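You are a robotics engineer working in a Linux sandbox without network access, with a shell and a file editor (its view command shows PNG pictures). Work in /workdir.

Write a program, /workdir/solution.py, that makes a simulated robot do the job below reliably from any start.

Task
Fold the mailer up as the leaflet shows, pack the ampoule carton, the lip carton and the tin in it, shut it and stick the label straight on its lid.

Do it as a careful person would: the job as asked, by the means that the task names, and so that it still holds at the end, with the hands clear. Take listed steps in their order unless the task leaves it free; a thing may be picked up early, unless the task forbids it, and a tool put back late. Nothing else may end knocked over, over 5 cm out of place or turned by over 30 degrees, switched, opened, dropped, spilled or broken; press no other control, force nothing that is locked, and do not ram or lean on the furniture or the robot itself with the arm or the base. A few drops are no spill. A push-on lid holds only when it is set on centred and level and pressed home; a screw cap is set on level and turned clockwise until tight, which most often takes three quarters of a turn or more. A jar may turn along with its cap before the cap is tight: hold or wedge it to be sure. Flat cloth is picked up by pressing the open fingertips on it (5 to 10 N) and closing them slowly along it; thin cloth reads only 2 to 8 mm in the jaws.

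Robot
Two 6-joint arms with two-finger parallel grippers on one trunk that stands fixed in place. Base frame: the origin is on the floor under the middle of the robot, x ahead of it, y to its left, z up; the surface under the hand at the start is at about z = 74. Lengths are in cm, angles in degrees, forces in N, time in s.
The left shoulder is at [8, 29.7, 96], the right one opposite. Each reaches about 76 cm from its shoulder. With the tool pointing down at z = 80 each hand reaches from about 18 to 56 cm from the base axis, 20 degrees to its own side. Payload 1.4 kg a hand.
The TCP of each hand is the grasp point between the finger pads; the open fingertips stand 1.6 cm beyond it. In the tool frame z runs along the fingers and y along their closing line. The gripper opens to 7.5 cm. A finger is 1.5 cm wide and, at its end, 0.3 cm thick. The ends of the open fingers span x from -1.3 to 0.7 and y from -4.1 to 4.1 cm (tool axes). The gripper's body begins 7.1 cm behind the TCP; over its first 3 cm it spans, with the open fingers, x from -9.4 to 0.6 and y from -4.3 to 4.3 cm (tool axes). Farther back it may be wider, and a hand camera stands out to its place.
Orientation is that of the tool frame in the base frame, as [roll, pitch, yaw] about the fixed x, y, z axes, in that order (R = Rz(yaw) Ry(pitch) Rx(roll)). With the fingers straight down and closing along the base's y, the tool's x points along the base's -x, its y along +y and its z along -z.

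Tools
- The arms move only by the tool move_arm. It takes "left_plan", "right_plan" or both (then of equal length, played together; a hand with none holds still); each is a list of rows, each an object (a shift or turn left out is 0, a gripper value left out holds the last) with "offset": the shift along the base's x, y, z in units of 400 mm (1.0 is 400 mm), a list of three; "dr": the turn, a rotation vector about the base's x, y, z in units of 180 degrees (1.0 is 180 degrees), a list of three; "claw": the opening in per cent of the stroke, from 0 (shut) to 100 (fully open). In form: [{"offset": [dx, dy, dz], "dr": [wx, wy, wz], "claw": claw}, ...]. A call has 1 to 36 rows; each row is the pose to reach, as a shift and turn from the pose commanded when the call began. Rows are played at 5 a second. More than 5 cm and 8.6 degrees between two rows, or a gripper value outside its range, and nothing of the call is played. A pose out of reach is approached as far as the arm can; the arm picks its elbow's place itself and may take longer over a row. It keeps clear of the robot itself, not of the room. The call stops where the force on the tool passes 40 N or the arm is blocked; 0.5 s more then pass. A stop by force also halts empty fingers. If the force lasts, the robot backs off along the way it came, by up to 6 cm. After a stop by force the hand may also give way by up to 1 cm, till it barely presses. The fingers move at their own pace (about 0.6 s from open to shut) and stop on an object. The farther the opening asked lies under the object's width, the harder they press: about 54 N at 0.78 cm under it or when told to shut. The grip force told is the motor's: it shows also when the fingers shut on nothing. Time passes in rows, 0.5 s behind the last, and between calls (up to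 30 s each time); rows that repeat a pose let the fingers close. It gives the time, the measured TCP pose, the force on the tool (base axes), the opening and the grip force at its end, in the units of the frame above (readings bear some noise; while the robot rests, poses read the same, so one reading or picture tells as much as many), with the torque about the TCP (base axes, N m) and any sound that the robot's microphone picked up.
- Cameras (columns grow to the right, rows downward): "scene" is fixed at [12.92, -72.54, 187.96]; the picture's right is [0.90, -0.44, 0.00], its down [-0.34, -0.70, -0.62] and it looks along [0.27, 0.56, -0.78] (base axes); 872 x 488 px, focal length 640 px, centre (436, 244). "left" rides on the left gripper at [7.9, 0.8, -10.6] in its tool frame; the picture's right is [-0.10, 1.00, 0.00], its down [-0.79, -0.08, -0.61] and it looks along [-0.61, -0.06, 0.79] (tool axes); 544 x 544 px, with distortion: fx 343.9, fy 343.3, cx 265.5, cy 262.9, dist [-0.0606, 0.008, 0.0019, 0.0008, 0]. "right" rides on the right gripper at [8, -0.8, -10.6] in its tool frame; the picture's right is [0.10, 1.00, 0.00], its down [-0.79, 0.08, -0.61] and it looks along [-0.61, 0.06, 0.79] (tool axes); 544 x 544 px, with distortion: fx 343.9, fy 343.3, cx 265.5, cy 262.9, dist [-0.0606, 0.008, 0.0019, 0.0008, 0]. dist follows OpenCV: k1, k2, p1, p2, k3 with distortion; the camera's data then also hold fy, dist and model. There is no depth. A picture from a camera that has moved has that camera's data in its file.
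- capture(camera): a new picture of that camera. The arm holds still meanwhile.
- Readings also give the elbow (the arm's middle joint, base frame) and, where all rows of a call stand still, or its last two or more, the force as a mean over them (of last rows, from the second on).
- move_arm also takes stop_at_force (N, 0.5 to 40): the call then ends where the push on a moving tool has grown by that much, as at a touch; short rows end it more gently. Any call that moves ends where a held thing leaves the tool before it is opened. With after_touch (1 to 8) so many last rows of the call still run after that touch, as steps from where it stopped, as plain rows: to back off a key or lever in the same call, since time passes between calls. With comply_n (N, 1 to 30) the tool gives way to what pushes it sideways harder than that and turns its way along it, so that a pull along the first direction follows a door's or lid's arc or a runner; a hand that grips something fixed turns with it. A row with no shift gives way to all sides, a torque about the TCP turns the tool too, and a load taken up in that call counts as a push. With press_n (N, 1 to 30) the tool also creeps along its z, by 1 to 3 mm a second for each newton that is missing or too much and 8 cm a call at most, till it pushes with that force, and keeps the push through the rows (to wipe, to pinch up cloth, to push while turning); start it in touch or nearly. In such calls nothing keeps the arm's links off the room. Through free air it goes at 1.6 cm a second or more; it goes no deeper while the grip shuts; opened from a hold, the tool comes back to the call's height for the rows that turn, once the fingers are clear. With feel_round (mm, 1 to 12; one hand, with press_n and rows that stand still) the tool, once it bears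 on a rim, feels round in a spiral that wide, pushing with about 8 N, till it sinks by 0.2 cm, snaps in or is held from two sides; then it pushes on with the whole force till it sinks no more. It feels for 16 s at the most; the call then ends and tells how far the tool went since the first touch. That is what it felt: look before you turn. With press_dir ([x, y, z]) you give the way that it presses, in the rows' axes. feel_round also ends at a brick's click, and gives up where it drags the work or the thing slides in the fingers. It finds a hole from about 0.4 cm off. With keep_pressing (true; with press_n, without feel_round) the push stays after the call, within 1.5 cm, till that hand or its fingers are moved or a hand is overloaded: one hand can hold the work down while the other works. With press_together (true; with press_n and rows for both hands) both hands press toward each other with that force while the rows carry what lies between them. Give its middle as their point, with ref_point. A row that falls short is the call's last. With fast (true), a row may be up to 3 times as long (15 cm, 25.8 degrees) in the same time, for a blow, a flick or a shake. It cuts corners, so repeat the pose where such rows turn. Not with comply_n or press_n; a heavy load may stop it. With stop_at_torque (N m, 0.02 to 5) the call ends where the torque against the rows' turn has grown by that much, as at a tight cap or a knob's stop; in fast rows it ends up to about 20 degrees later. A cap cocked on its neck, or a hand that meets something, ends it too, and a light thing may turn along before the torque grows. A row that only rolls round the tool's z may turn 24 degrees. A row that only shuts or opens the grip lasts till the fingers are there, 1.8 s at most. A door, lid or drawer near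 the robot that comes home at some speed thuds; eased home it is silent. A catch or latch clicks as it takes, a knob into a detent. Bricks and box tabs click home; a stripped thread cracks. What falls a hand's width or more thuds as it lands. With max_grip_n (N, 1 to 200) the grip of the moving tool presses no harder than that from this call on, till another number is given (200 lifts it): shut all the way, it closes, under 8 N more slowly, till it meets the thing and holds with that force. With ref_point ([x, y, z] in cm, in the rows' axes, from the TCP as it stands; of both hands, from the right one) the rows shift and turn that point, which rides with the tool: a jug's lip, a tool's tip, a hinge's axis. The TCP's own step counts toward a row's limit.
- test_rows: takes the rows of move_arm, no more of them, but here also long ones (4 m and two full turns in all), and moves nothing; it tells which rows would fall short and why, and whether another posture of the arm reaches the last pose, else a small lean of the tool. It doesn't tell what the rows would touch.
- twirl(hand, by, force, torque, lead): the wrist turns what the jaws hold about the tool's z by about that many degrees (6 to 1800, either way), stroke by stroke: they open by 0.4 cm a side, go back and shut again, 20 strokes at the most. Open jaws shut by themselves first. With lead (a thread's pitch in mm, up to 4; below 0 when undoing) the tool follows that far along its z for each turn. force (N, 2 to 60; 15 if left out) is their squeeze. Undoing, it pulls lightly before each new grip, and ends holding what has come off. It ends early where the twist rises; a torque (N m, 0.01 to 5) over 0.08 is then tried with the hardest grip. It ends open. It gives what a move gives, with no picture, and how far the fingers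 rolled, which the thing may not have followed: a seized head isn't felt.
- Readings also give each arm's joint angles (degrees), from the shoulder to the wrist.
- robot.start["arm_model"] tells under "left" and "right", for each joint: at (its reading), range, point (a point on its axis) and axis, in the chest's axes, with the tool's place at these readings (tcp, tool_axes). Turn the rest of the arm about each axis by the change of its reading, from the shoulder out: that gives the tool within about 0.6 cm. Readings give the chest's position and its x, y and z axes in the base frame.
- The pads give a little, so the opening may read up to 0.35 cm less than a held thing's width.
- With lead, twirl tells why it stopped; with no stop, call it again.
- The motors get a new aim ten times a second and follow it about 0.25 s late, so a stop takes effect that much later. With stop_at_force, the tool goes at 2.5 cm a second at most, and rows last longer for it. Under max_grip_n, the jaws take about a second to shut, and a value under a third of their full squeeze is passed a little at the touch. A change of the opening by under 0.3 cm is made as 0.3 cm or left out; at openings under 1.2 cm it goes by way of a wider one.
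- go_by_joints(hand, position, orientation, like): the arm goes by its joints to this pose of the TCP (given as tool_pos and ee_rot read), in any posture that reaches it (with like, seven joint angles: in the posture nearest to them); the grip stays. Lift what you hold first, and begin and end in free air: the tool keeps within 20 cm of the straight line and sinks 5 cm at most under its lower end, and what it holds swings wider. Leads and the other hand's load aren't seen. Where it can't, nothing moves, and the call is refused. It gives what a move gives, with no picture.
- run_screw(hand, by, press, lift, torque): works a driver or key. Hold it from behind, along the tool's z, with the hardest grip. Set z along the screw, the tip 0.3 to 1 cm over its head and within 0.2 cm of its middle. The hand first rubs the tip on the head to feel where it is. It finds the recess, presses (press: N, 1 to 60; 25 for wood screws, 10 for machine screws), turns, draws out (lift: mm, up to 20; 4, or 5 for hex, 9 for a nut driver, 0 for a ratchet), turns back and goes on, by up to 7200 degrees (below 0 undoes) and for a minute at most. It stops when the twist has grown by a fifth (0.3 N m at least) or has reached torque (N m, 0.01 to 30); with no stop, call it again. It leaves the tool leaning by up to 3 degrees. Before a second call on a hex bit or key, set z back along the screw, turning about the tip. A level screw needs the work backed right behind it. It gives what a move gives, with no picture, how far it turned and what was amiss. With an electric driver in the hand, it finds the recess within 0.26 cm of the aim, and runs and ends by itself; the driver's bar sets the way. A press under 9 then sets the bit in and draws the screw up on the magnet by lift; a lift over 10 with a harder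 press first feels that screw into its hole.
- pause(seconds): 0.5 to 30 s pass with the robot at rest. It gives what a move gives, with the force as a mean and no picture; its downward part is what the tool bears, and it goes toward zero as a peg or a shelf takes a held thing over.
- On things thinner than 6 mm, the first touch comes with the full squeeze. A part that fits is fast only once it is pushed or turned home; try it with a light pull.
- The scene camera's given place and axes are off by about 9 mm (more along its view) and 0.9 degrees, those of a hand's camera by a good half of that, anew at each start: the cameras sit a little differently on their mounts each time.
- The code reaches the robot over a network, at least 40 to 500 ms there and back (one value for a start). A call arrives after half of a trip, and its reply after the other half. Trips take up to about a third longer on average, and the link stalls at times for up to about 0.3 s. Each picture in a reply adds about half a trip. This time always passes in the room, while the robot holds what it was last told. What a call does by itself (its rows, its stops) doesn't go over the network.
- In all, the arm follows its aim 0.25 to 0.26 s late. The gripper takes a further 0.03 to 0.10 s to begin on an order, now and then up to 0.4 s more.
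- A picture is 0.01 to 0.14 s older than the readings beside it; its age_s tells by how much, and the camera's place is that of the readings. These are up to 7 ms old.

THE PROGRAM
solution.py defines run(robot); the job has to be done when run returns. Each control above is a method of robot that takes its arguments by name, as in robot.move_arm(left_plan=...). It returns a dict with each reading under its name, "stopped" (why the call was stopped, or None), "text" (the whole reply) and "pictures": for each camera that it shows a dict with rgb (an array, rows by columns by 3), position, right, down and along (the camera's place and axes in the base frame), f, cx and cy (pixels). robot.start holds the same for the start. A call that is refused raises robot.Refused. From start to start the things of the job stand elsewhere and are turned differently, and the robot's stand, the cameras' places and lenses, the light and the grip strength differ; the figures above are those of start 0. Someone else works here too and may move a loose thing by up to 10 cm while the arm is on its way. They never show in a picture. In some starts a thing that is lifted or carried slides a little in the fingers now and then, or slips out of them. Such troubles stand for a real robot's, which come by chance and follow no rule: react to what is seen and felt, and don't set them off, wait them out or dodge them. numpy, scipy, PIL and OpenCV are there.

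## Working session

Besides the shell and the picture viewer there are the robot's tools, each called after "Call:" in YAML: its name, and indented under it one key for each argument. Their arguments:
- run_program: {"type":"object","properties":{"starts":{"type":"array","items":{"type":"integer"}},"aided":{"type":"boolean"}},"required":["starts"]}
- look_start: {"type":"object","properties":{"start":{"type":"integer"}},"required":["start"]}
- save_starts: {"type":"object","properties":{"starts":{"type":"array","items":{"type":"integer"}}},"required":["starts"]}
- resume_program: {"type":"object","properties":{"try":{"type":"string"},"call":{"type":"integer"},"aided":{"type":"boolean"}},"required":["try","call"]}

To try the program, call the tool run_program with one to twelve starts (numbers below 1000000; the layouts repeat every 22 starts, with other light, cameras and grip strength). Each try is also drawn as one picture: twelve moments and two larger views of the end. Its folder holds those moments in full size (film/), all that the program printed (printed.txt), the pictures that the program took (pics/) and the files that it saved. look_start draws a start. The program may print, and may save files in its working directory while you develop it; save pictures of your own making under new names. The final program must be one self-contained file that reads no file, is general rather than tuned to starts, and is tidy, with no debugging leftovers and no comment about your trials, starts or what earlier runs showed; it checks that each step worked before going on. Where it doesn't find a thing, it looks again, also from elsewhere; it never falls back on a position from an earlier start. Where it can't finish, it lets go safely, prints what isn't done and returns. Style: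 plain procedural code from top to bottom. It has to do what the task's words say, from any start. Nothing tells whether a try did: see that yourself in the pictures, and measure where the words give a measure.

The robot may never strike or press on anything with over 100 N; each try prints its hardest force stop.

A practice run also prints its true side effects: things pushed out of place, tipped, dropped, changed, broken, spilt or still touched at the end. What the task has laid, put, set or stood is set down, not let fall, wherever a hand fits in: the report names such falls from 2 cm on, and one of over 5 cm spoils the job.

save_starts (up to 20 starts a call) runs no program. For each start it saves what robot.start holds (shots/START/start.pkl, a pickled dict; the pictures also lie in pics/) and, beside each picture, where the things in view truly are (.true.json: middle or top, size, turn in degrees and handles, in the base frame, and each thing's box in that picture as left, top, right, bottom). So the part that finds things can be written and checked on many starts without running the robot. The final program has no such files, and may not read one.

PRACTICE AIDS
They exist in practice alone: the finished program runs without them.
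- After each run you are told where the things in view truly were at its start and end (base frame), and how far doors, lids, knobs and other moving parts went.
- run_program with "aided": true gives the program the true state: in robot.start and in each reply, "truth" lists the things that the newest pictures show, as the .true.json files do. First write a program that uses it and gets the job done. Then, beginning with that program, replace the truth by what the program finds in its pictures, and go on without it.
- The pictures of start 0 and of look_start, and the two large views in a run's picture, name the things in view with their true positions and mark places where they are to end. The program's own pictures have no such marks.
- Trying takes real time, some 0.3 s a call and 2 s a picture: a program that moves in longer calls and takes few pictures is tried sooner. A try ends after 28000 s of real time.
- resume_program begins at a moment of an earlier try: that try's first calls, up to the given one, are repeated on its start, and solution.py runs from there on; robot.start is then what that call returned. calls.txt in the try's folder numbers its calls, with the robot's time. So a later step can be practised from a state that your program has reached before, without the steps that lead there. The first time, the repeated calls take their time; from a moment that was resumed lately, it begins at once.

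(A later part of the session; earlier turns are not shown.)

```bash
        raise Failed(f'the {name} is not to be seen')
    return seen


def on_thing(hand, pose, bottom, hold, tilt, gap, up=0.0, down=0.0):
    """A waypoint with the fingers across a thing's width. The hold is the hand's lean and its place along the thing."""
    R = about(X, tilt) @ tool(hold[0], spin=90)
    place = (hold[1], -0.6 * up * np.tan(np.radians(tilt)), bottom + 0.3 + dip(R) + 2.4 * abs(R[2, 1]) + up)
    return at(hand, place, R, gap, (0, 0, -down), pose=pose)


def taking_ways(hand, name, pose, bottom, hold, turn, tilt):
    wide = min(GOODS[name][1] + 1.8, FULL_GAP)
    return [on_thing(hand, pose + (0, 0, turn), bottom, hold, tilt, gap, up)
            for gap, up in ((wide, 8), (wide, 2.2), (wide, 0), (0, 0), (0, 8.5))]


def laying_ways(hand, name, hold, turn, tilt):
    width, level = GOODS[name][1], stack_height()
    pose = np.array([*placed(S.mailer, (0, STACK_V, 0))[:2], S.mailer[2] + turn])
    return [on_thing(hand, pose, level, hold, tilt, gap, up, down) for gap, up, down in
            ((width, 9 - level, 0), (width, 1.2, 0), (width, -0.15, 2), (width + 0.8, 0, 0), (width + 0.8, 9.5 - level, 0))]


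def plan_laying(hand, name, hold):
    """The least trouble that laying a thing in the box can be with this hold, and the turn and tilt for that."""
    long, wide = GOODS[name][:2]
    turns = (0, -10, 10, 180, 170, 190) if long > wide else (90, 270, 0, 180, 45, 315)
    cloud, other = obstacles(without=['clutter']), swept(OTHER[hand], [parked(OTHER[hand], FULL_GAP)])
    return min((trouble(hand, laying_ways(hand, name, hold, turn, tilt), cloud, other) + 0.2 * abs(tilt) + 0.03 * abs(wrap(turn, 90)), turn, tilt)
               for turn, tilt in product(turns, (0, 6, -6, 12, -12)))


def plan_taking(name, pose, bottom):
    """The hand, the hold, and the turn and tilt for taking a thing, that are the least trouble from here into the box."""
    long, wide = GOODS[name][:2]
    cloud, options = obstacles(without=['clutter']), []
    for hand, hold in product(HANDS, product((25, 35, 45, 15, 0), {0, 0.33 * (long - wide)})):
        if hand == 'left' or min(options)[0] > 25:
            take = min((trouble(hand, taking_ways(hand, name, pose, bottom, hold, turn, tilt), cloud, None) + 0.6 * abs(tilt), turn, tilt)
                       for turn, tilt in product(range(0, 360, 180 if long > wide else 30), (0, 7, -7)))
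            if take[0] < 1000:
                take = (take[0] + plan_laying(hand, name, hold)[0] + 0.5 * hold[1] + 0.02 * abs(hold[0] - 25), *take[1:])
            options.append((take[0], hand, hold, *take[1:]))
    if min(options)[0] >= 1000:
        raise Failed(f'the {name} is out of reach')
    return min(options)[1:]


def take_good(name, pose, bottom):
    """Looks at the thing again from right above it, as it may have been moved, and picks it up."""
    long, wide = GOODS[name][:2]
    for _ in range(3):
        hand, hold, turn, tilt = plan_taking(name, pose, bottom)
        arrive({hand: taking_ways(hand, name, pose, bottom, hold, turn, tilt)[0], OTHER[hand]: parked(OTHER[hand], FULL_GAP)})
        seen = sighting([picture(hand)], name)
        if not seen:
            raise Failed(f'the {name} is no longer where it was')
        change, bottom = np.r_[seen[0][:2] - pose[:2], wrap(seen[0][2] - pose[2], 180) * (long > wide)], seen[1]
        pose = pose + change
        if (abs(change) < (2, 2, 8)).all():
            break
    ways = taking_ways(hand, name, pose, bottom, hold, turn, tilt)
    stroke(hand, ways[:2], cm=2.5, settle=0)
    stroke(hand, ways[2:3], cm=0.8)
    grip(hand, 0, force=22, wait=0.6)
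    if abs(reading(hand).gap - wide) > 0.7:
        raise Failed(f'the {hand} hand missed the {name}')
    S.held[hand] = hold
    S.load[hand] = np.c_[np.outer(np.linspace(-1, 1, 3) * (long - wide) / 2 - hold[1], about(Y, hold[0])[:, 0]), np.full(3, wide / 2)]
    stroke(hand, ways[4:], cm=2, carrying=True)


def lay_good(hand, name):
    hold = S.held[hand]
    turn, tilt = plan_laying(hand, name, hold)[1:]
    travel(hand, laying_ways(hand, name, hold, turn, tilt)[0]._replace(gap=0), carrying=True)
    look(hand)
    ways = laying_ways(hand, name, hold, turn, tilt)
    stroke(hand, [way._replace(gap=0) for way in ways[:2]], cm=2, carrying=True)
    stroke(hand, [ways[2]._replace(gap=0)], cm=0.5, settle=2, carrying=True)
    forget_load(hand)
    grip(hand, ways[3].gap)
    stroke(hand, ways[3:], cm=2)
    return look(hand)


def pack_next():
    """Lays the next of the goods on the stack in the box. Tells whether there was one left."""
    if len(S.packed) == len(GOODS):
        return False
    name = list(GOODS)[len(S.packed)]
    if not S.held:
        seen = search_for(name)
        if inside_by(name, seen[0]) > 0:
            S.packed.append(name)
            return True
        make_room(unfit_for_lid)
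        take_good(name, *seen)
    seen = sighting([lay_good(next(iter(S.held)), name)], name)
    if not seen or inside_by(name, seen[0]) < 0:
        raise Failed(f'the {name} is not seen to lie well in the box')
    S.packed.append(name)
    return True
E
cat > src/55_lid.py <<'E'


# ---------------------------------------------------------------- the lid

LID = TUCK_V - LID_V
LID_PARTS = ['lid', 'tuck flap', 'left wing', 'right wing']


def lid_lean():
    """By how many degrees the lid leans forward from upright."""
    return S.folds['back wall'] + S.folds['lid'] - 90


def on_lid(hand, angle, place, R, gap=0.0, down=0.0, finger=None):
    """A waypoint that is given for the upright lid, from its hinge, and has turned forward with it by this angle."""
    turn = about(X, angle)
    return at(hand, lid_hinge() + turn @ place, turn @ R, gap, (0, 0, -down), None if finger is None else turn @ finger)


def lid_hinge():
    return np.array([0, FLOOR_V + WALL * cos_sin(np.clip(S.folds['back wall'], 86, 91))[0], WALL + CARD / 2])


def hold_lid(hand, avoid):
    """Takes the standing lid from the side, across its flat wing, and sets it upright."""
    def make(lean, s):
        R = tool(lean, spin=90)
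        return [on_lid(hand, angle, (7.2, 0, s) - back * R[:, 2], R, gap)
                for angle, back, gap in ((lid_lean(), 9.5, 4.5), (lid_lean(), 0, 4.5), (0, 0, 0))]
    chosen = choose(hand, make, obstacles(without=['lid', hand + ' wing']), swept(OTHER[hand], avoid), lean=(62, 55, 68), s=(6, 5))
    arrive({hand: make(**chosen)[0], OTHER[hand]: avoid[0]})
    look(hand)
    ways = make(**chosen)
    stroke(hand, ways[:2], cm=2.5)
    pinch(hand, 'lid')
    stroke(hand, ways[2:])
    S.folds['lid'] -= lid_lean()


def lid_flap_ways(hand, name, lean, along):
    """The tuck flap is creased only so far that it still springs against the front wall, which keeps the lid shut."""
    if name == 'tuck flap':
        return pinch_fold_ways(hand, lid_hinge() + (along, 0, LID), Z, -Y, tool(lean, spin=90), 5.1, S.folds[name], flat=False)
    return pinch_fold_ways(hand, lid_hinge() + (WING_U + 0.2, 0, along), X, -Y, tool(lean, spin=90), 3.7, S.folds[name])


def plan_lid_flap(hand, name):
    choices = dict(lean=(52, 60, 45), along=(1, 3)) if name == 'tuck flap' else dict(lean=(60, 56, 64), along=(5.2, 4.6))
    return choose(hand, lambda **choice: joined(lid_flap_ways(hand, name, **choice)), obstacles(without=[name, 'lid', hand + ' wing']), None, **choices)


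def fold_lid_flap(hand, name, pressed=0.0):
    """Gives back the waypoints that let the flap go."""
    chosen = plan_lid_flap(hand, name)
    travel(hand, lid_flap_ways(hand, name, **chosen).enter[0])
    look(hand)
    ways = lid_flap_ways(hand, name, **chosen)
    pinch_fold(hand, ways, pressed)
    if pressed and not 0.36 < reading(hand).gap < 1.2:
        raise Failed(f'the {name} did not fold over')
    return ways.leave


def fold_lid_flaps():
    """The right hand keeps hold of its wing, so as to steady the lid. Gives back the waypoints that let it go."""
    hold_lid('left', joined(lid_flap_ways('right', 'tuck flap', **plan_lid_flap('right', 'tuck flap'))))
    for _ in range(2):
        if S.folds['tuck flap'] < 42:
            stroke('right', fold_lid_flap('right', 'tuck flap'))
            look('right', {'tuck flap': (62, 0, 25)})
    if S.folds['tuck flap'] < 42:
        raise Failed('the tuck flap did not take its crease')
    leave = fold_lid_flap('right', 'right wing', 0.4)
    S.folds['right wing'] = 172
    grip('left', 3.5)
    stroke('left', [shifted(S.aim['left'], -9.5 * S.aim['left'].R[:, 2])], cm=2.5, settle=0)
    stroke('left', fold_lid_flap('left', 'left wing', 0.8), max_grip_n=200)
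    look('left', {'left wing': (95, 20, 60)})
    return leave


def shutting_ways(hand, lean, u):
    """The open fingers sit over the lid's front corner and carry it down; one then presses the lid home."""
    def astride(angle, up=0.0, behind=0.0, force=0.0):
        R = about(X, -min(angle + 8, 28)) @ tool(np.interp(angle, (0, 30), (lean, 20)), spin=90)
        gap = 3.9 / abs(R[1, 1])
        down = 1.3 + gap * abs(R[2, 1]) - 0.5 * abs(R[2, 0])
        return on_lid(hand, angle, (u, CARD / 2 + behind, LID - down + up), R, gap + behind, force, Y)

    def on_top(angle, force, up=0.0):
        return on_lid(hand, angle, (u, CARD / 2 + 0.2 + up, 7.4), about(X, -7 - angle) @ tool(20, spin=90), 4.4, force, Y)
    first = np.clip(lid_lean(), 0, 52)
    return SimpleNamespace(
        over=[astride(first, 6, 1.5), astride(first, 3.5, 1.5), astride(first, 2, 1.5, 3)],
        enter=[astride(first, 0.6, 1.5, 4), astride(first, 0.2, 0, 4)],
        carry=[astride(angle, force=np.interp(angle, (15, 35), (5, 2.5))) for angle in (5, 15, 25, 35, 45, 52, 58, 63, 68) if angle > first],
        press=[on_top(70, 7), on_top(76, 8), on_top(83, 8), on_top(90, 10), on_top(90, 16)],
        leave=[on_top(90, 6), on_top(90, 0), on_top(90, 0, 1.5), on_top(90, 0, 8)])


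def shut_lid(leave):
    chosen = choose('left', lambda **choice: joined(shutting_ways('left', **choice)),
                    obstacles(without=[*LID_PARTS, 'front wall']), None, lean=(35, 25, 45), u=(2, 4))
    travel('left', shutting_ways('left', **chosen).over[0])
    look('left')
    ways = shutting_ways('left', **chosen)
    stroke('left', ways.over)
    if leave:
        stroke('right', leave, max_grip_n=200)
        S.folds['right wing'] = 98
    stroke('left', ways.enter + ways.carry + ways.press, cm=0.8, degrees=4, settle=4)
    stroke('left', ways.leave)
    S.folds.update({'lid': 91, 'tuck flap': 90})
    look('left', {'lid': (91, 70, 45), 'tuck flap': (90, 62), 'left wing': (95, 15), 'right wing': (95, 15)})


def shut_next():
    """Folds the lid's flaps if they need it, and shuts the lid. Tells whether that was still to do."""
    flaps_folded = S.folds['tuck flap'] > 42 and min(S.folds['left wing'], S.folds['right wing']) > 72
    if flaps_folded and lid_lean() > 83:
        return False
    make_room(unfit_for_lid)
    S.unsure = LID_PARTS
    shut_lid([] if flaps_folded else fold_lid_flaps())
    return True
E
cat > src/60_label.py <<'E'


# ---------------------------------------------------------------- the label

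LABEL_U, LID_TOP = 2.1, WALL + CARD
LABEL_CORNERS = block(*2 * LABEL_HALF, -0.005, 0.005)
# How the right hand holds the label by its faces: its yaw and spin, and the fingertips' place on the label.
Hold = namedtuple('Hold', 'yaw spin u v')


def at_label(pose, height, hold, tilt, gap, ahead=0.0, back=0.0):
    R = about(X, -tilt) @ tool(0, 90, -hold.yaw, hold.spin)
    level = R[:, 2] * (1, 1, 0)
    return at('right', (hold.u, hold.v + ahead, height) - back * level / length(level), R, gap, pose=pose)


def label_taking_ways(hold, tilt):
    return [at_label(S.places['label'], FEEDER_TOP + up, hold, tilt, gap, back=back)
            for gap, back, up in ((4, 4, 0.5), (4, 0, 0.3), (0, 0, 0.3), (0, 0, 6))]


def label_place():
    return np.array([*placed(S.mailer, (LABEL_U, 0, 0))[:2], S.mailer[2]])


def label_laying_ways(hold, tilt):
    """The label's far edge meets the lid first, and the fingers come down in an arc about it."""
    def way(angle, gap=0.0, back=0.0, up=0.0):
        c, s = np.multiply(cos_sin(angle), LABEL_HALF[1] - hold.v)
        return at_label(label_place(), LID_TOP + s + up, hold, tilt, gap, LABEL_HALF[1] - hold.v - c, back)
    return SimpleNamespace(over=[way(tilt + 5, up=3), way(tilt + 5, up=1.3)], down=[way(angle) for angle in np.linspace(tilt + 5, 7, 6)],
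                           leave=[way(7, 1), way(7, 1, 3), way(7, 1, 3, 6)])


def plan_label_laying(hold):
    cloud = obstacles(without=['lid', 'label'])
    return min((trouble('right', joined(label_laying_ways(hold, tilt)), cloud, None) + 0.08 * tilt, tilt) for tilt in (30, 40, 50))


def take_label():
    """Looks at the label from close by, pinches the end that stands out from the feeder and peels it off."""
    for _ in range(3):
        before = S.places['label']
        chosen = choose('right', lambda forward, back: [at('right', (0, -back, 17), tool(0, forward), FULL_GAP, pose=(*before[:2], -90))],
                        obstacles(), None, forward=(0, 10, 20), back=(6, 9))
        arrive({'right': at('right', (0, -chosen['back'], 17), tool(0, chosen['forward']), FULL_GAP, pose=(*before[:2], -90)),
                'left': parked('left', 0)})
        if not find_label([picture('right')]):
            raise Failed('the label is no longer where it was')
        if length(S.places['label'][:2] - before[:2]) < 3:
            break
    cloud, options = obstacles(without=['label', 'feeder']), []
    for yaw, spin in product((0, 20, -20, 40, -40), (90, -90)):
        hold = Hold(yaw, spin, 1.7 * cos_sin(yaw)[1], 1.3 - LABEL_HALF[1])
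        cost, tilt = min((trouble('right', label_taking_ways(hold, tilt), cloud, None) + 0.15 * max(tilt, 22), tilt) for tilt in (15, 22, 30, 40))
        options.append((cost + plan_label_laying(hold)[0] + 0.03 * abs(yaw), hold, tilt))
    _, hold, tilt = min(options)
    ways = label_taking_ways(hold, tilt)
    travel('right', ways[0])
    stroke('right', ways[1:2])
    stroke('right', ways[2:3], settle=3, max_grip_n=200)
    S.held['right'], S.load['right'] = hold, np.array([(-1.5, 0, 4, 2), (1.5, 0, 4, 2)])
    stroke('right', ways[3:], carrying=True)


def label_in_hand(view, hold):
    """The hold that a picture of the label in the right hand shows, or None. The label droops a little."""
    tips, spread = as_true('right', reading('right')), np.array([6, 0.6, 0.6, 5])

    def corners(change):
        yaw, u, v, droop = change + (hold.yaw, hold.u, hold.v, 5)
        return tips.p + (LABEL_CORNERS - (u, v, 0)) @ (tips.R @ tool(0, 90, -yaw, hold.spin).T @ about(X, -droop)).T
    for _, pixels in outlines(view, view.colours['white'], 600, 4):
        pixels = pixels[outside_by(view, corners(np.zeros(4)), pixels) < 60]
        if len(pixels) > 80:
            change = least_squares(lambda change: np.r_[outside_by(view, corners(change), pixels), 4 * change / spread], np.zeros(4),
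                                   x_scale=spread, loss='soft_l1').x
            if (abs(outside_by(view, corners(change), pixels)) < 4).mean() > 0.6:
                return Hold(hold.yaw + change[0], hold.spin, hold.u + change[1], hold.v + change[2])
    return None


def on_label(u, v, R, up=0.0, force=0.0, gap=0.0):
    return at('left', (-u, v, LID_TOP + dip(R) + up), R, gap, (0, 0, -force), pose=label_place())


def lay_label():
    """The left hand looks how the label sits in the right one, and pins its far end while the right hand draws out."""
    tilt = plan_label_laying(S.held['right'])[1]
    ways = label_laying_ways(S.held['right'], tilt)

    def watching(lean, u, v):
        return [on_label(u, v, tool(lean, 0, 0, 90), 12, gap=FULL_GAP)]

    def pinning(lean, yaw):
        R = tool(lean, 0, yaw, 90)
        return [on_label(-5, 2.5, R, 7), on_label(0, 2.5, R, 2.5), on_label(0, 2.5, R, 0.5), on_label(0, 2.5, R, 0, 6)]
    travel('right', ways.over[0], carrying=True)
    travel('left', watching(**choose('left', watching, obstacles(), standing('right'), lean=(10, 20, 30), u=(-3, -6), v=(3, 5)))[0])
    hold = label_in_hand(look('left'), S.held['right'])
    if hold is None:
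        forget_load('right')
        raise Failed('the label is not in the hand')
    ways = label_laying_ways(hold, tilt)
    stroke('right', ways.over, carrying=True)
    chosen = choose('left', pinning, obstacles(without=['lid']), swept('right', ways.down + ways.leave), lean=(25, 35, 45, 55), yaw=(0, -15, -30))
    travel('left', pinning(**chosen)[0])
    stroke('right', ways.down, cm=0.6)
    stroke('left', pinning(**chosen)[1:])
    forget_load('right')
    S.label_laid = True
    stroke('right', ways.leave, cm=0.6)
    stroke('left', pinning(**chosen)[2:0:-1])


def press_label():
    """Dabs the label down all over, and looks whether it lies straight in its place."""
    park('right')
    dabs = ((0.8, 0), (0.1, 0), (0, 7), (0, 7), (0.1, 0), (0.8, 0))
    R = choose('left', lambda R: [on_label(u, v, R, 0, 7) for u, v in product((-2, 2), (-3.3, 3.3))], obstacles(without=['lid']), None,
               R=[tool(lean, 0, 0, 90) for lean in (25, 35, 15)])['R']
    travel('left', on_label(0, 3.3, R, 2.5))
    stroke('left', [on_label(u, v, R, *dab) for u, v in product((0, -2, 2), np.linspace(3.3, -3.3, 6)) for dab in dabs])
    let_go('left')
    travel('left', on_label(-4, 0, tool(10, 0, 0, 90), 12, gap=FULL_GAP))
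    view = look('left', {'lid': (91, 70)})
    fits = [fitted_body(view, LABEL_CORNERS + LID_TOP * Z, middle, pixels)
            for middle, pixels in outlines(view, view.colours['white'], 600, 4) if len(pixels) > 60]
    pose, share = max([(None, 0), *fits], key=lambda pair: pair[1])
    if share < 0.3 or length(pose[:2] - label_place()[:2]) > 2 or abs(wrap(pose[2] - S.mailer[2], 180)) > 6:
        print('The label is not seen to lie straight in its place.')
    S.label_pressed = True


def label_next():
    """Takes the next step with the label. Tells whether there was one left."""
    if S.label_pressed:
        return False
    if S.label_laid:
        press_label()
    elif S.held:
        lay_label()
    else:
        make_room(unfit_for_lid) if lid_lean() < 45 else None
        take_label()
    return True
E
cat > src/70_run.py <<'E'


# ---------------------------------------------------------------- the job

def set_up(robot):
    S.robot, S.reply, S.clicks, S.wariness, S.label_laid, S.label_pressed = robot, robot.start, 0, 0.0, False, False
    S.aim, S.lead, S.held, S.places, S.unsure, S.packed = {}, {}, {}, {}, [], []
    S.error, S.mount, S.cast, S.load, S.bears_at = (dict.fromkeys(HANDS, value) for value in (NO_ERROR, np.zeros(3), np.zeros(2), NO_LOAD, 0))
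    S.mailer, S.folds, S.clutter = np.zeros(3), dict.fromkeys(NAMES[1:], 0.0), np.zeros((0, 3))
    S.sent, S.doubt = {hand: reading(hand) for hand in HANDS}, first_doubt()
    for hand in HANDS:
        stay(hand)


def back_off():
    """Both hands stop pushing, let go of the mailer and draw back the way that has the most room."""
    gaps = {}
    for hand in HANDS:
        stay(hand)
        gap, S.bears_at[hand] = reading(hand).gap, 0
        if gap < 1 and not isinstance(S.held.get(hand), Hold):
            forget_load(hand)
        gaps[hand] = 0 if hand in S.held else min(gap + 1.8 * (gap > 0.01), FULL_GAP)
    move({hand: [S.aim[hand]._replace(gap=gaps[hand])] for hand in HANDS}, settle=3, max_grip_n=22 if S.held else 200)
    for hand in sorted(HANDS, key=lambda hand: -S.aim[hand].p[2]):
        here, cloud, other = S.aim[hand], obstacles(), standing(OTHER[hand])

        def crowding(shift):
            arm = swept(hand, [here, shifted(here, shift)])
            return (np.maximum(2 - room_for(arm, cloud, other), 0) ** 2).mean() + 9 * max(-limit_margin(arm.q), 0)
        if here.p[2] < TABLE + 18:
            shifts = [up * Z - back * here.R[:, 2] for up, back in ((9, 0), (5, 5), (2, 9), (0, 10), (5, 0))]
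            move({hand: [shifted(here, min(shifts, key=crowding))]}, cm=1.5)


def see_through(take_step, look_first, most_failures):
    """Takes steps until none is left. After one that fails, the hands let go and the table is looked over anew."""
    failures, upset = 0, False
    for _ in range(18 + most_failures):
        try:
            if upset:
                back_off()
            if upset or look_first:
                survey()
            S.unsure, upset, look_first = [], False, False
            if not take_step():
                return
        except (Failed, S.robot.Refused) as failure:
            failures, upset = failures + 1, True
            if failures > most_failures:
                raise Failed(failure)
            print(f'Trying again, as {failure}.')
    raise Failed('it took too many steps')


STAGES = [('folding the mailer', fold_next, True, 8), ('packing', pack_next, True, 8),
          ('shutting the lid', shut_next, False, 4), ('sticking the label on', label_next, False, 4)]


def run(robot):
    set_up(robot)
    for number, (_, *stage) in enumerate(STAGES):
        try:
            see_through(*stage)
        except Failed as failure:
            print(f'Stopped, as {failure}. Not done: {", ".join(what for what, *_ in STAGES[number:])}.')
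            break
    try:
        back_off()
        arrive({hand: parked(hand, S.aim[hand].gap) for hand in HANDS})
    except (Failed, robot.Refused) as failure:
        print(f'The hands could not be drawn right back, as {failure}.')
E
cat > /tmp/e5.py <<'E'
import sys; sys.path.insert(0,'/workdir/dev')
from ed import *
sub(B, "        make_room(unfit_for_lid) if lid_lean() < 45 else None\n", "")
sub(A, "def shifted(way, shift):", '''def forget_load(hand):
    S.held.pop(hand, None)
    S.load[hand] = NO_LOAD


def shifted(way, shift):''')
sub(L, "tool(*posture), FULL_GAP, pose=(0, 0, -90)) for hand in HANDS})", "tool(*posture), FULL_GAP * (hand not in S.held), pose=(0, 0, -90)) for hand in HANDS})")
between(L, "def survey(", None, '''def survey():
    """Looks over the table from several places. This also tells how far the hands and their cameras are off."""
    S.views = []
    for lookouts in (LOOKOUTS, FURTHER_LOOKOUTS):
        S.views += look_from(lookouts)
        for hand in HANDS:
            if not S.mount[hand].any():
                errors = [error for error in (mount_error(view) for view in S.views if view.hand == hand) if error is not None]
                S.mount[hand] = np.median(errors, 0) if errors else S.mount[hand]
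        found = find_mailer(S.views, S.unsure)
        for view in S.views:
            place_camera(view)
        if found and (find_label([view for view in S.views if view.hand == 'right']) or 'label' in S.places):
            return map_table(S.views)
    raise Failed('the label is not to be seen' if found else 'the mailer is not to be seen')
''')
# aids
sub('dev/aid.py', "for k, v in vars(S).items() if k not in ('robot', 'reply', *skip)}))", "for k, v in vars(S).items() if k not in ('robot', 'reply', 'views', 'held', *skip)} | {'held': {h: tuple(w) for h, w in S.held.items()}}))")
sub('dev/aid.py', "        if not DRY: note(robot.start)\n", "        S.held = {h: Hold(*w) if len(w) == 4 else w for h, w in S.held.items()}; S.views = []\n        if not DRY: note(robot.start)\n")
sub('dev/aid.py', "'fold_front_wall fold_front_ear lift_side_flap fold_back_ear roll_left_side roll_right_side slide_box pack fold_lid_flaps shut_lid stick_label lay_straight'", "'fold_front_wall fold_front_ear lift_side_flap fold_back_ear build_left_wall build_right_wall slide_box take_good lay_good fold_lid_flaps shut_lid take_label lay_label press_label lay_straight'")
sub('dev/aid.py', "'slide' in name or 'front_ear_right' in name or 'roll' in name): log('>', name, S.mailer)", "'slide' in name or 'front_ear_right' in name): log('>', name, S.mailer, a if 'slide' in name else '')")
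between('dev/aid.py', "    _roll = roll_side\n", "    def survey(", '''    _seat = seating_way
    def seating_way(hand, gap, down=0):
        S.clicks += down > 20; return _seat(hand, gap, down)
    def sighting(views, name): return (np.array([*placed(S.mailer, (0, STACK_V, 0))[:2], S.mailer[2]]), 1) if views == ['look'] else (pose_of(T[name]), TRAY_FLOOR)
    def find_label(views): return True
    def label_in_hand(view, hold): return hold
    def outlines(*a): return []
    _grip, _pf = grip, pinch_fold
    def grip(hand, gap, force=200, wait=0):
        _grip(hand, gap, force, wait)
        if force == 22: S.reply[hand + '_finger_gap'] = 5
    def pinch_fold(hand, ways, pressed=0):
        _pf(hand, ways, pressed); S.reply[hand + '_finger_gap'] = 0.5
''')
sub('dev/aid.py', "S.folds.update({n: a[-1] for n, a in (guesses or {}).items()})", "S.folds.update({n: a[0 if n in LID_PARTS else -1] for n, a in (guesses or {}).items()}); return SimpleNamespace(colours={'white': 0}) if S.label_laid else 'look'")
sub('dev/aid.py', "    def survey(unsure=()):\n        look_from(LOOKOUTS)\n", "    def survey():\n        look_from(LOOKOUTS); S.views = []\n")
sub('dev/aid.py', "        import traceback; traceback.print_exc(limit=-6) if sys.exc_info()[0] else None; raise SystemExit", "        if 'straight in its' in a[0]: return\n        import traceback; traceback.print_exc(limit=-6) if sys.exc_info()[0] else None; raise SystemExit")
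sub('dev/aid.py', "class Dry:", '''_sighting, _find_label, _in_hand, _plan_taking, _plan_laying, _taking = sighting, find_label, label_in_hand, plan_taking, plan_laying, label_taking_ways
def sighting(views, name):
    r = _sighting(views, name); t = T.get(name)
    log('   sight', name, len(views), r, (pose_of(t), t['centre'][2]) if t else '', 'in %.1f' % inside_by(name, r[0]) if r else ''); return r
def find_label(views):
    r = _find_label(views); log('   label', r, S.places.get('label'), pose_of(T['label']) if 'label' in T else ''); return r
def label_in_hand(view, hold):
    r = _in_hand(view, hold); log('   in hand', hold, r and np.array(r), T.get('label')); return r
def plan_taking(*a):
    r = _plan_taking(*a); hand = r[0]; ways = taking_ways(hand, *a, *r[1:])
    log('  plan', a[0], r, 'take %.1f' % trouble(hand, ways, obstacles(without=['clutter']), None), 'lay', np.array(_plan_laying(hand, a[0], r[1]))); return r
class Dry:''')
sub('dev/mk', "print('dry ok'", "builtins.print('dry ok'")
open('/workdir/dev/all.py','w').write('''_run = run
def run(robot):
    global STAGES
    if RESUME:
        _begin = globals()['set_up']
        def resumed(robot):
            _begin(robot)
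            STAGES[0] = (*STAGES[0][:2], False, 8)
        globals()['set_up'] = resumed
    STAGES = [(*s[:3], min(s[3], FAILS)) for s in STAGES]
    try: _run(robot); log('END', S.reply['time_s'], angles(S.reply), {k: (T[k]['centre'], T[k]['yaw']) for k in (*GOODS, 'label') if k in T})
    except Stop: log('STOPPED')
FAILS = 3
''')
E
python3 /tmp/e5.py; time dev/mk dev/all.py -d 0
```

```text
--- start 0
  choose hold_down l {'place': (4.8, 4.7), 'lean': 48, 'forward': -10, 'turn': (0, 45)} cost 6.9 margin 20 q3 50 strain 18 room 0.3 (3.1s) cloud 5.6 ball 38 row 4/8 at [-15.  -6.   5.] table 3.2 beam 22.5 arm 1.3
> fold_front_ear_right [ 42.21  -0.04 -93.4 ] 
> slide_box [ 42.21  -0.04 -93.4 ] (array([ 38.5,  -3. , -90. ]),)
> slide_box [ 38.5  -3.  -90. ] (array([  40.5,    4.5, -100. ]),)
  choose hold_down l {'place': (3, 0), 'lean': 10, 'forward': 10, 'turn': (0, 90)} cost 5.4 margin 49 q3 99 strain 17 room 0.5 (2.6s) cloud 0.5 ball 19 row 4/9 at [ 1.  7. 19.] table 8.3 beam 12.8 arm 10.9
PRINT Trying again, as the right hand finds no posture for its work.Traceback (most recent call last):
  File "/workdir/solution.py", line 1674, in fold_next
    build_right_wall()
    ~~~~~~~~~~~~~~~~^^
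  File "/workdir/solution.py", line 2286, in g
    return f(*a, **k)
  File "/workdir/solution.py", line 1656, in build_right_wall
    tilt = plan_roll('right', None)
  File "/workdir/solution.py", line 1610, in plan_roll
    return choose(hand, lambda tilt: joined(roll_ways(hand, tilt)), obstacles(without=side_of(hand)), other, tilt=(28, 24, 20, 15))['tilt']
           ~~~~~~^^^^^^^^^^^^^^^^^^^^^^^^^^^^^^^^^^^^^^^^^^^^^^^^^^^^^^^^^^^^^^^^^^^^^^^^^^^^^^^^^^^^^^^^^^^^^^^^^^^^^^^^^^^^^^^^^^
  File "/workdir/solution.py", line 2214, in choose
    t = time.time(); c = _choose(hand, make, cloud, other, **choices); ways = make(**c); arm = swept(hand, ways)
                         ~~~~~~~^^^^^^^^^^^^^^^^^^^^^^^^^^^^^^^^^^^^^
  File "/workdir/solution.py", line 523, in choose
    raise Failed(f'the {hand} hand finds no posture for its work')
Failed: the right hand finds no posture for its work

real	0m9.424s
user	0m9.361s
sys	0m0.175s
```

```bash
cd /workdir && ls && wc -l src/*.py dev/*.py && cat dev/mk && cat dev/lg
```

```text
dev
old
pics
runs
shots
solution.py
src
start0
v
   333 src/10_arm.py
   247 src/20_mailer.py
   250 src/30_vision.py
   239 src/35_look.py
   304 src/40_fold.py
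    80 src/42_slide.py
    83 src/44_ears.py
   141 src/45_walls.py
   136 src/50_pack.py
   125 src/55_lid.py
   145 src/60_label.py
    72 src/70_run.py
   166 dev/aid.py
    13 dev/all.py
    34 dev/base.py
     7 dev/box.py
    26 dev/coll.py
    19 dev/coll0.py
    27 dev/e2.py
    56 dev/e3.py
    32 dev/e_lift.py
     9 dev/ed.py
    74 dev/exp.py
    38 dev/kin.py
    11 dev/lay.py
    12 dev/p1.py
    15 dev/p2.py
    12 dev/p3.py
    15 dev/p4.py
    36 dev/probe2.py
     1 dev/probes.py
    44 dev/pry.py
     9 dev/s1.py
    14 dev/sheet.py
    13 dev/t1.py
     6 dev/t10.py
    24 dev/t11.py
    29 dev/t2.py
    17 dev/t3.py
    21 dev/t4.py
    33 dev/t5.py
    48 dev/t6.py
     8 dev/t7.py
    26 dev/t8.py
    16 dev/t9.py
     6 dev/truthlook.py
    43 dev/vis.py
  3115 total
#!/usr/bin/env python3
"""mk TEST [-r cp.pkl] [-d starts...] [-u]: builds solution.py from src + dev aids, and dry-runs it"""
import sys,glob,base64,subprocess,os
os.chdir('/workdir'); a=sys.argv[1:]
parts=sorted(glob.glob('src/*.py'))+['dev/aid.py']+[a[0]]
s=''.join(open(p).read() for p in parts)
if '-r' in a: s+='RESUME = %r\n'%base64.b64encode(open(a[a.index('-r')+1],'rb').read())
s+='''if DRY:
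    run(Dry(int(sys.argv[1]))); builtins.print('dry ok', S.reply['time_s'], 's', S.robot.n, 'calls', len(S.robot.looks), 'looks')
'''
open('solution.py','w').write(s); compile(s,'solution.py','exec')
if '-d' in a:
    for k in a[a.index('-d')+1:]:
        if not k.isdigit(): break
        r=subprocess.run(['python3','solution.py',k]+(['-v'] if '-v' in a else []),capture_output=True,text=True)
        print('--- start',k); print('\n'.join(l for l in r.stdout.split('\n') if l and ' cap ' not in l and 'CHECKP' not in l)+r.stderr[-1200:])
#!/bin/bash
# lg [run-number-or-dir] [grep pattern]
cd /workdir; if [ -z "$1" ] || [ "$1" = - ]; then d=$(ls -d runs/* | tail -1); else d=$(ls -d runs/$1* | tail -1); fi; echo $d; grep -E "${2:-.}" $d/log.txt | cut -c1-200; cat $d/printed.txt | tail -8
```

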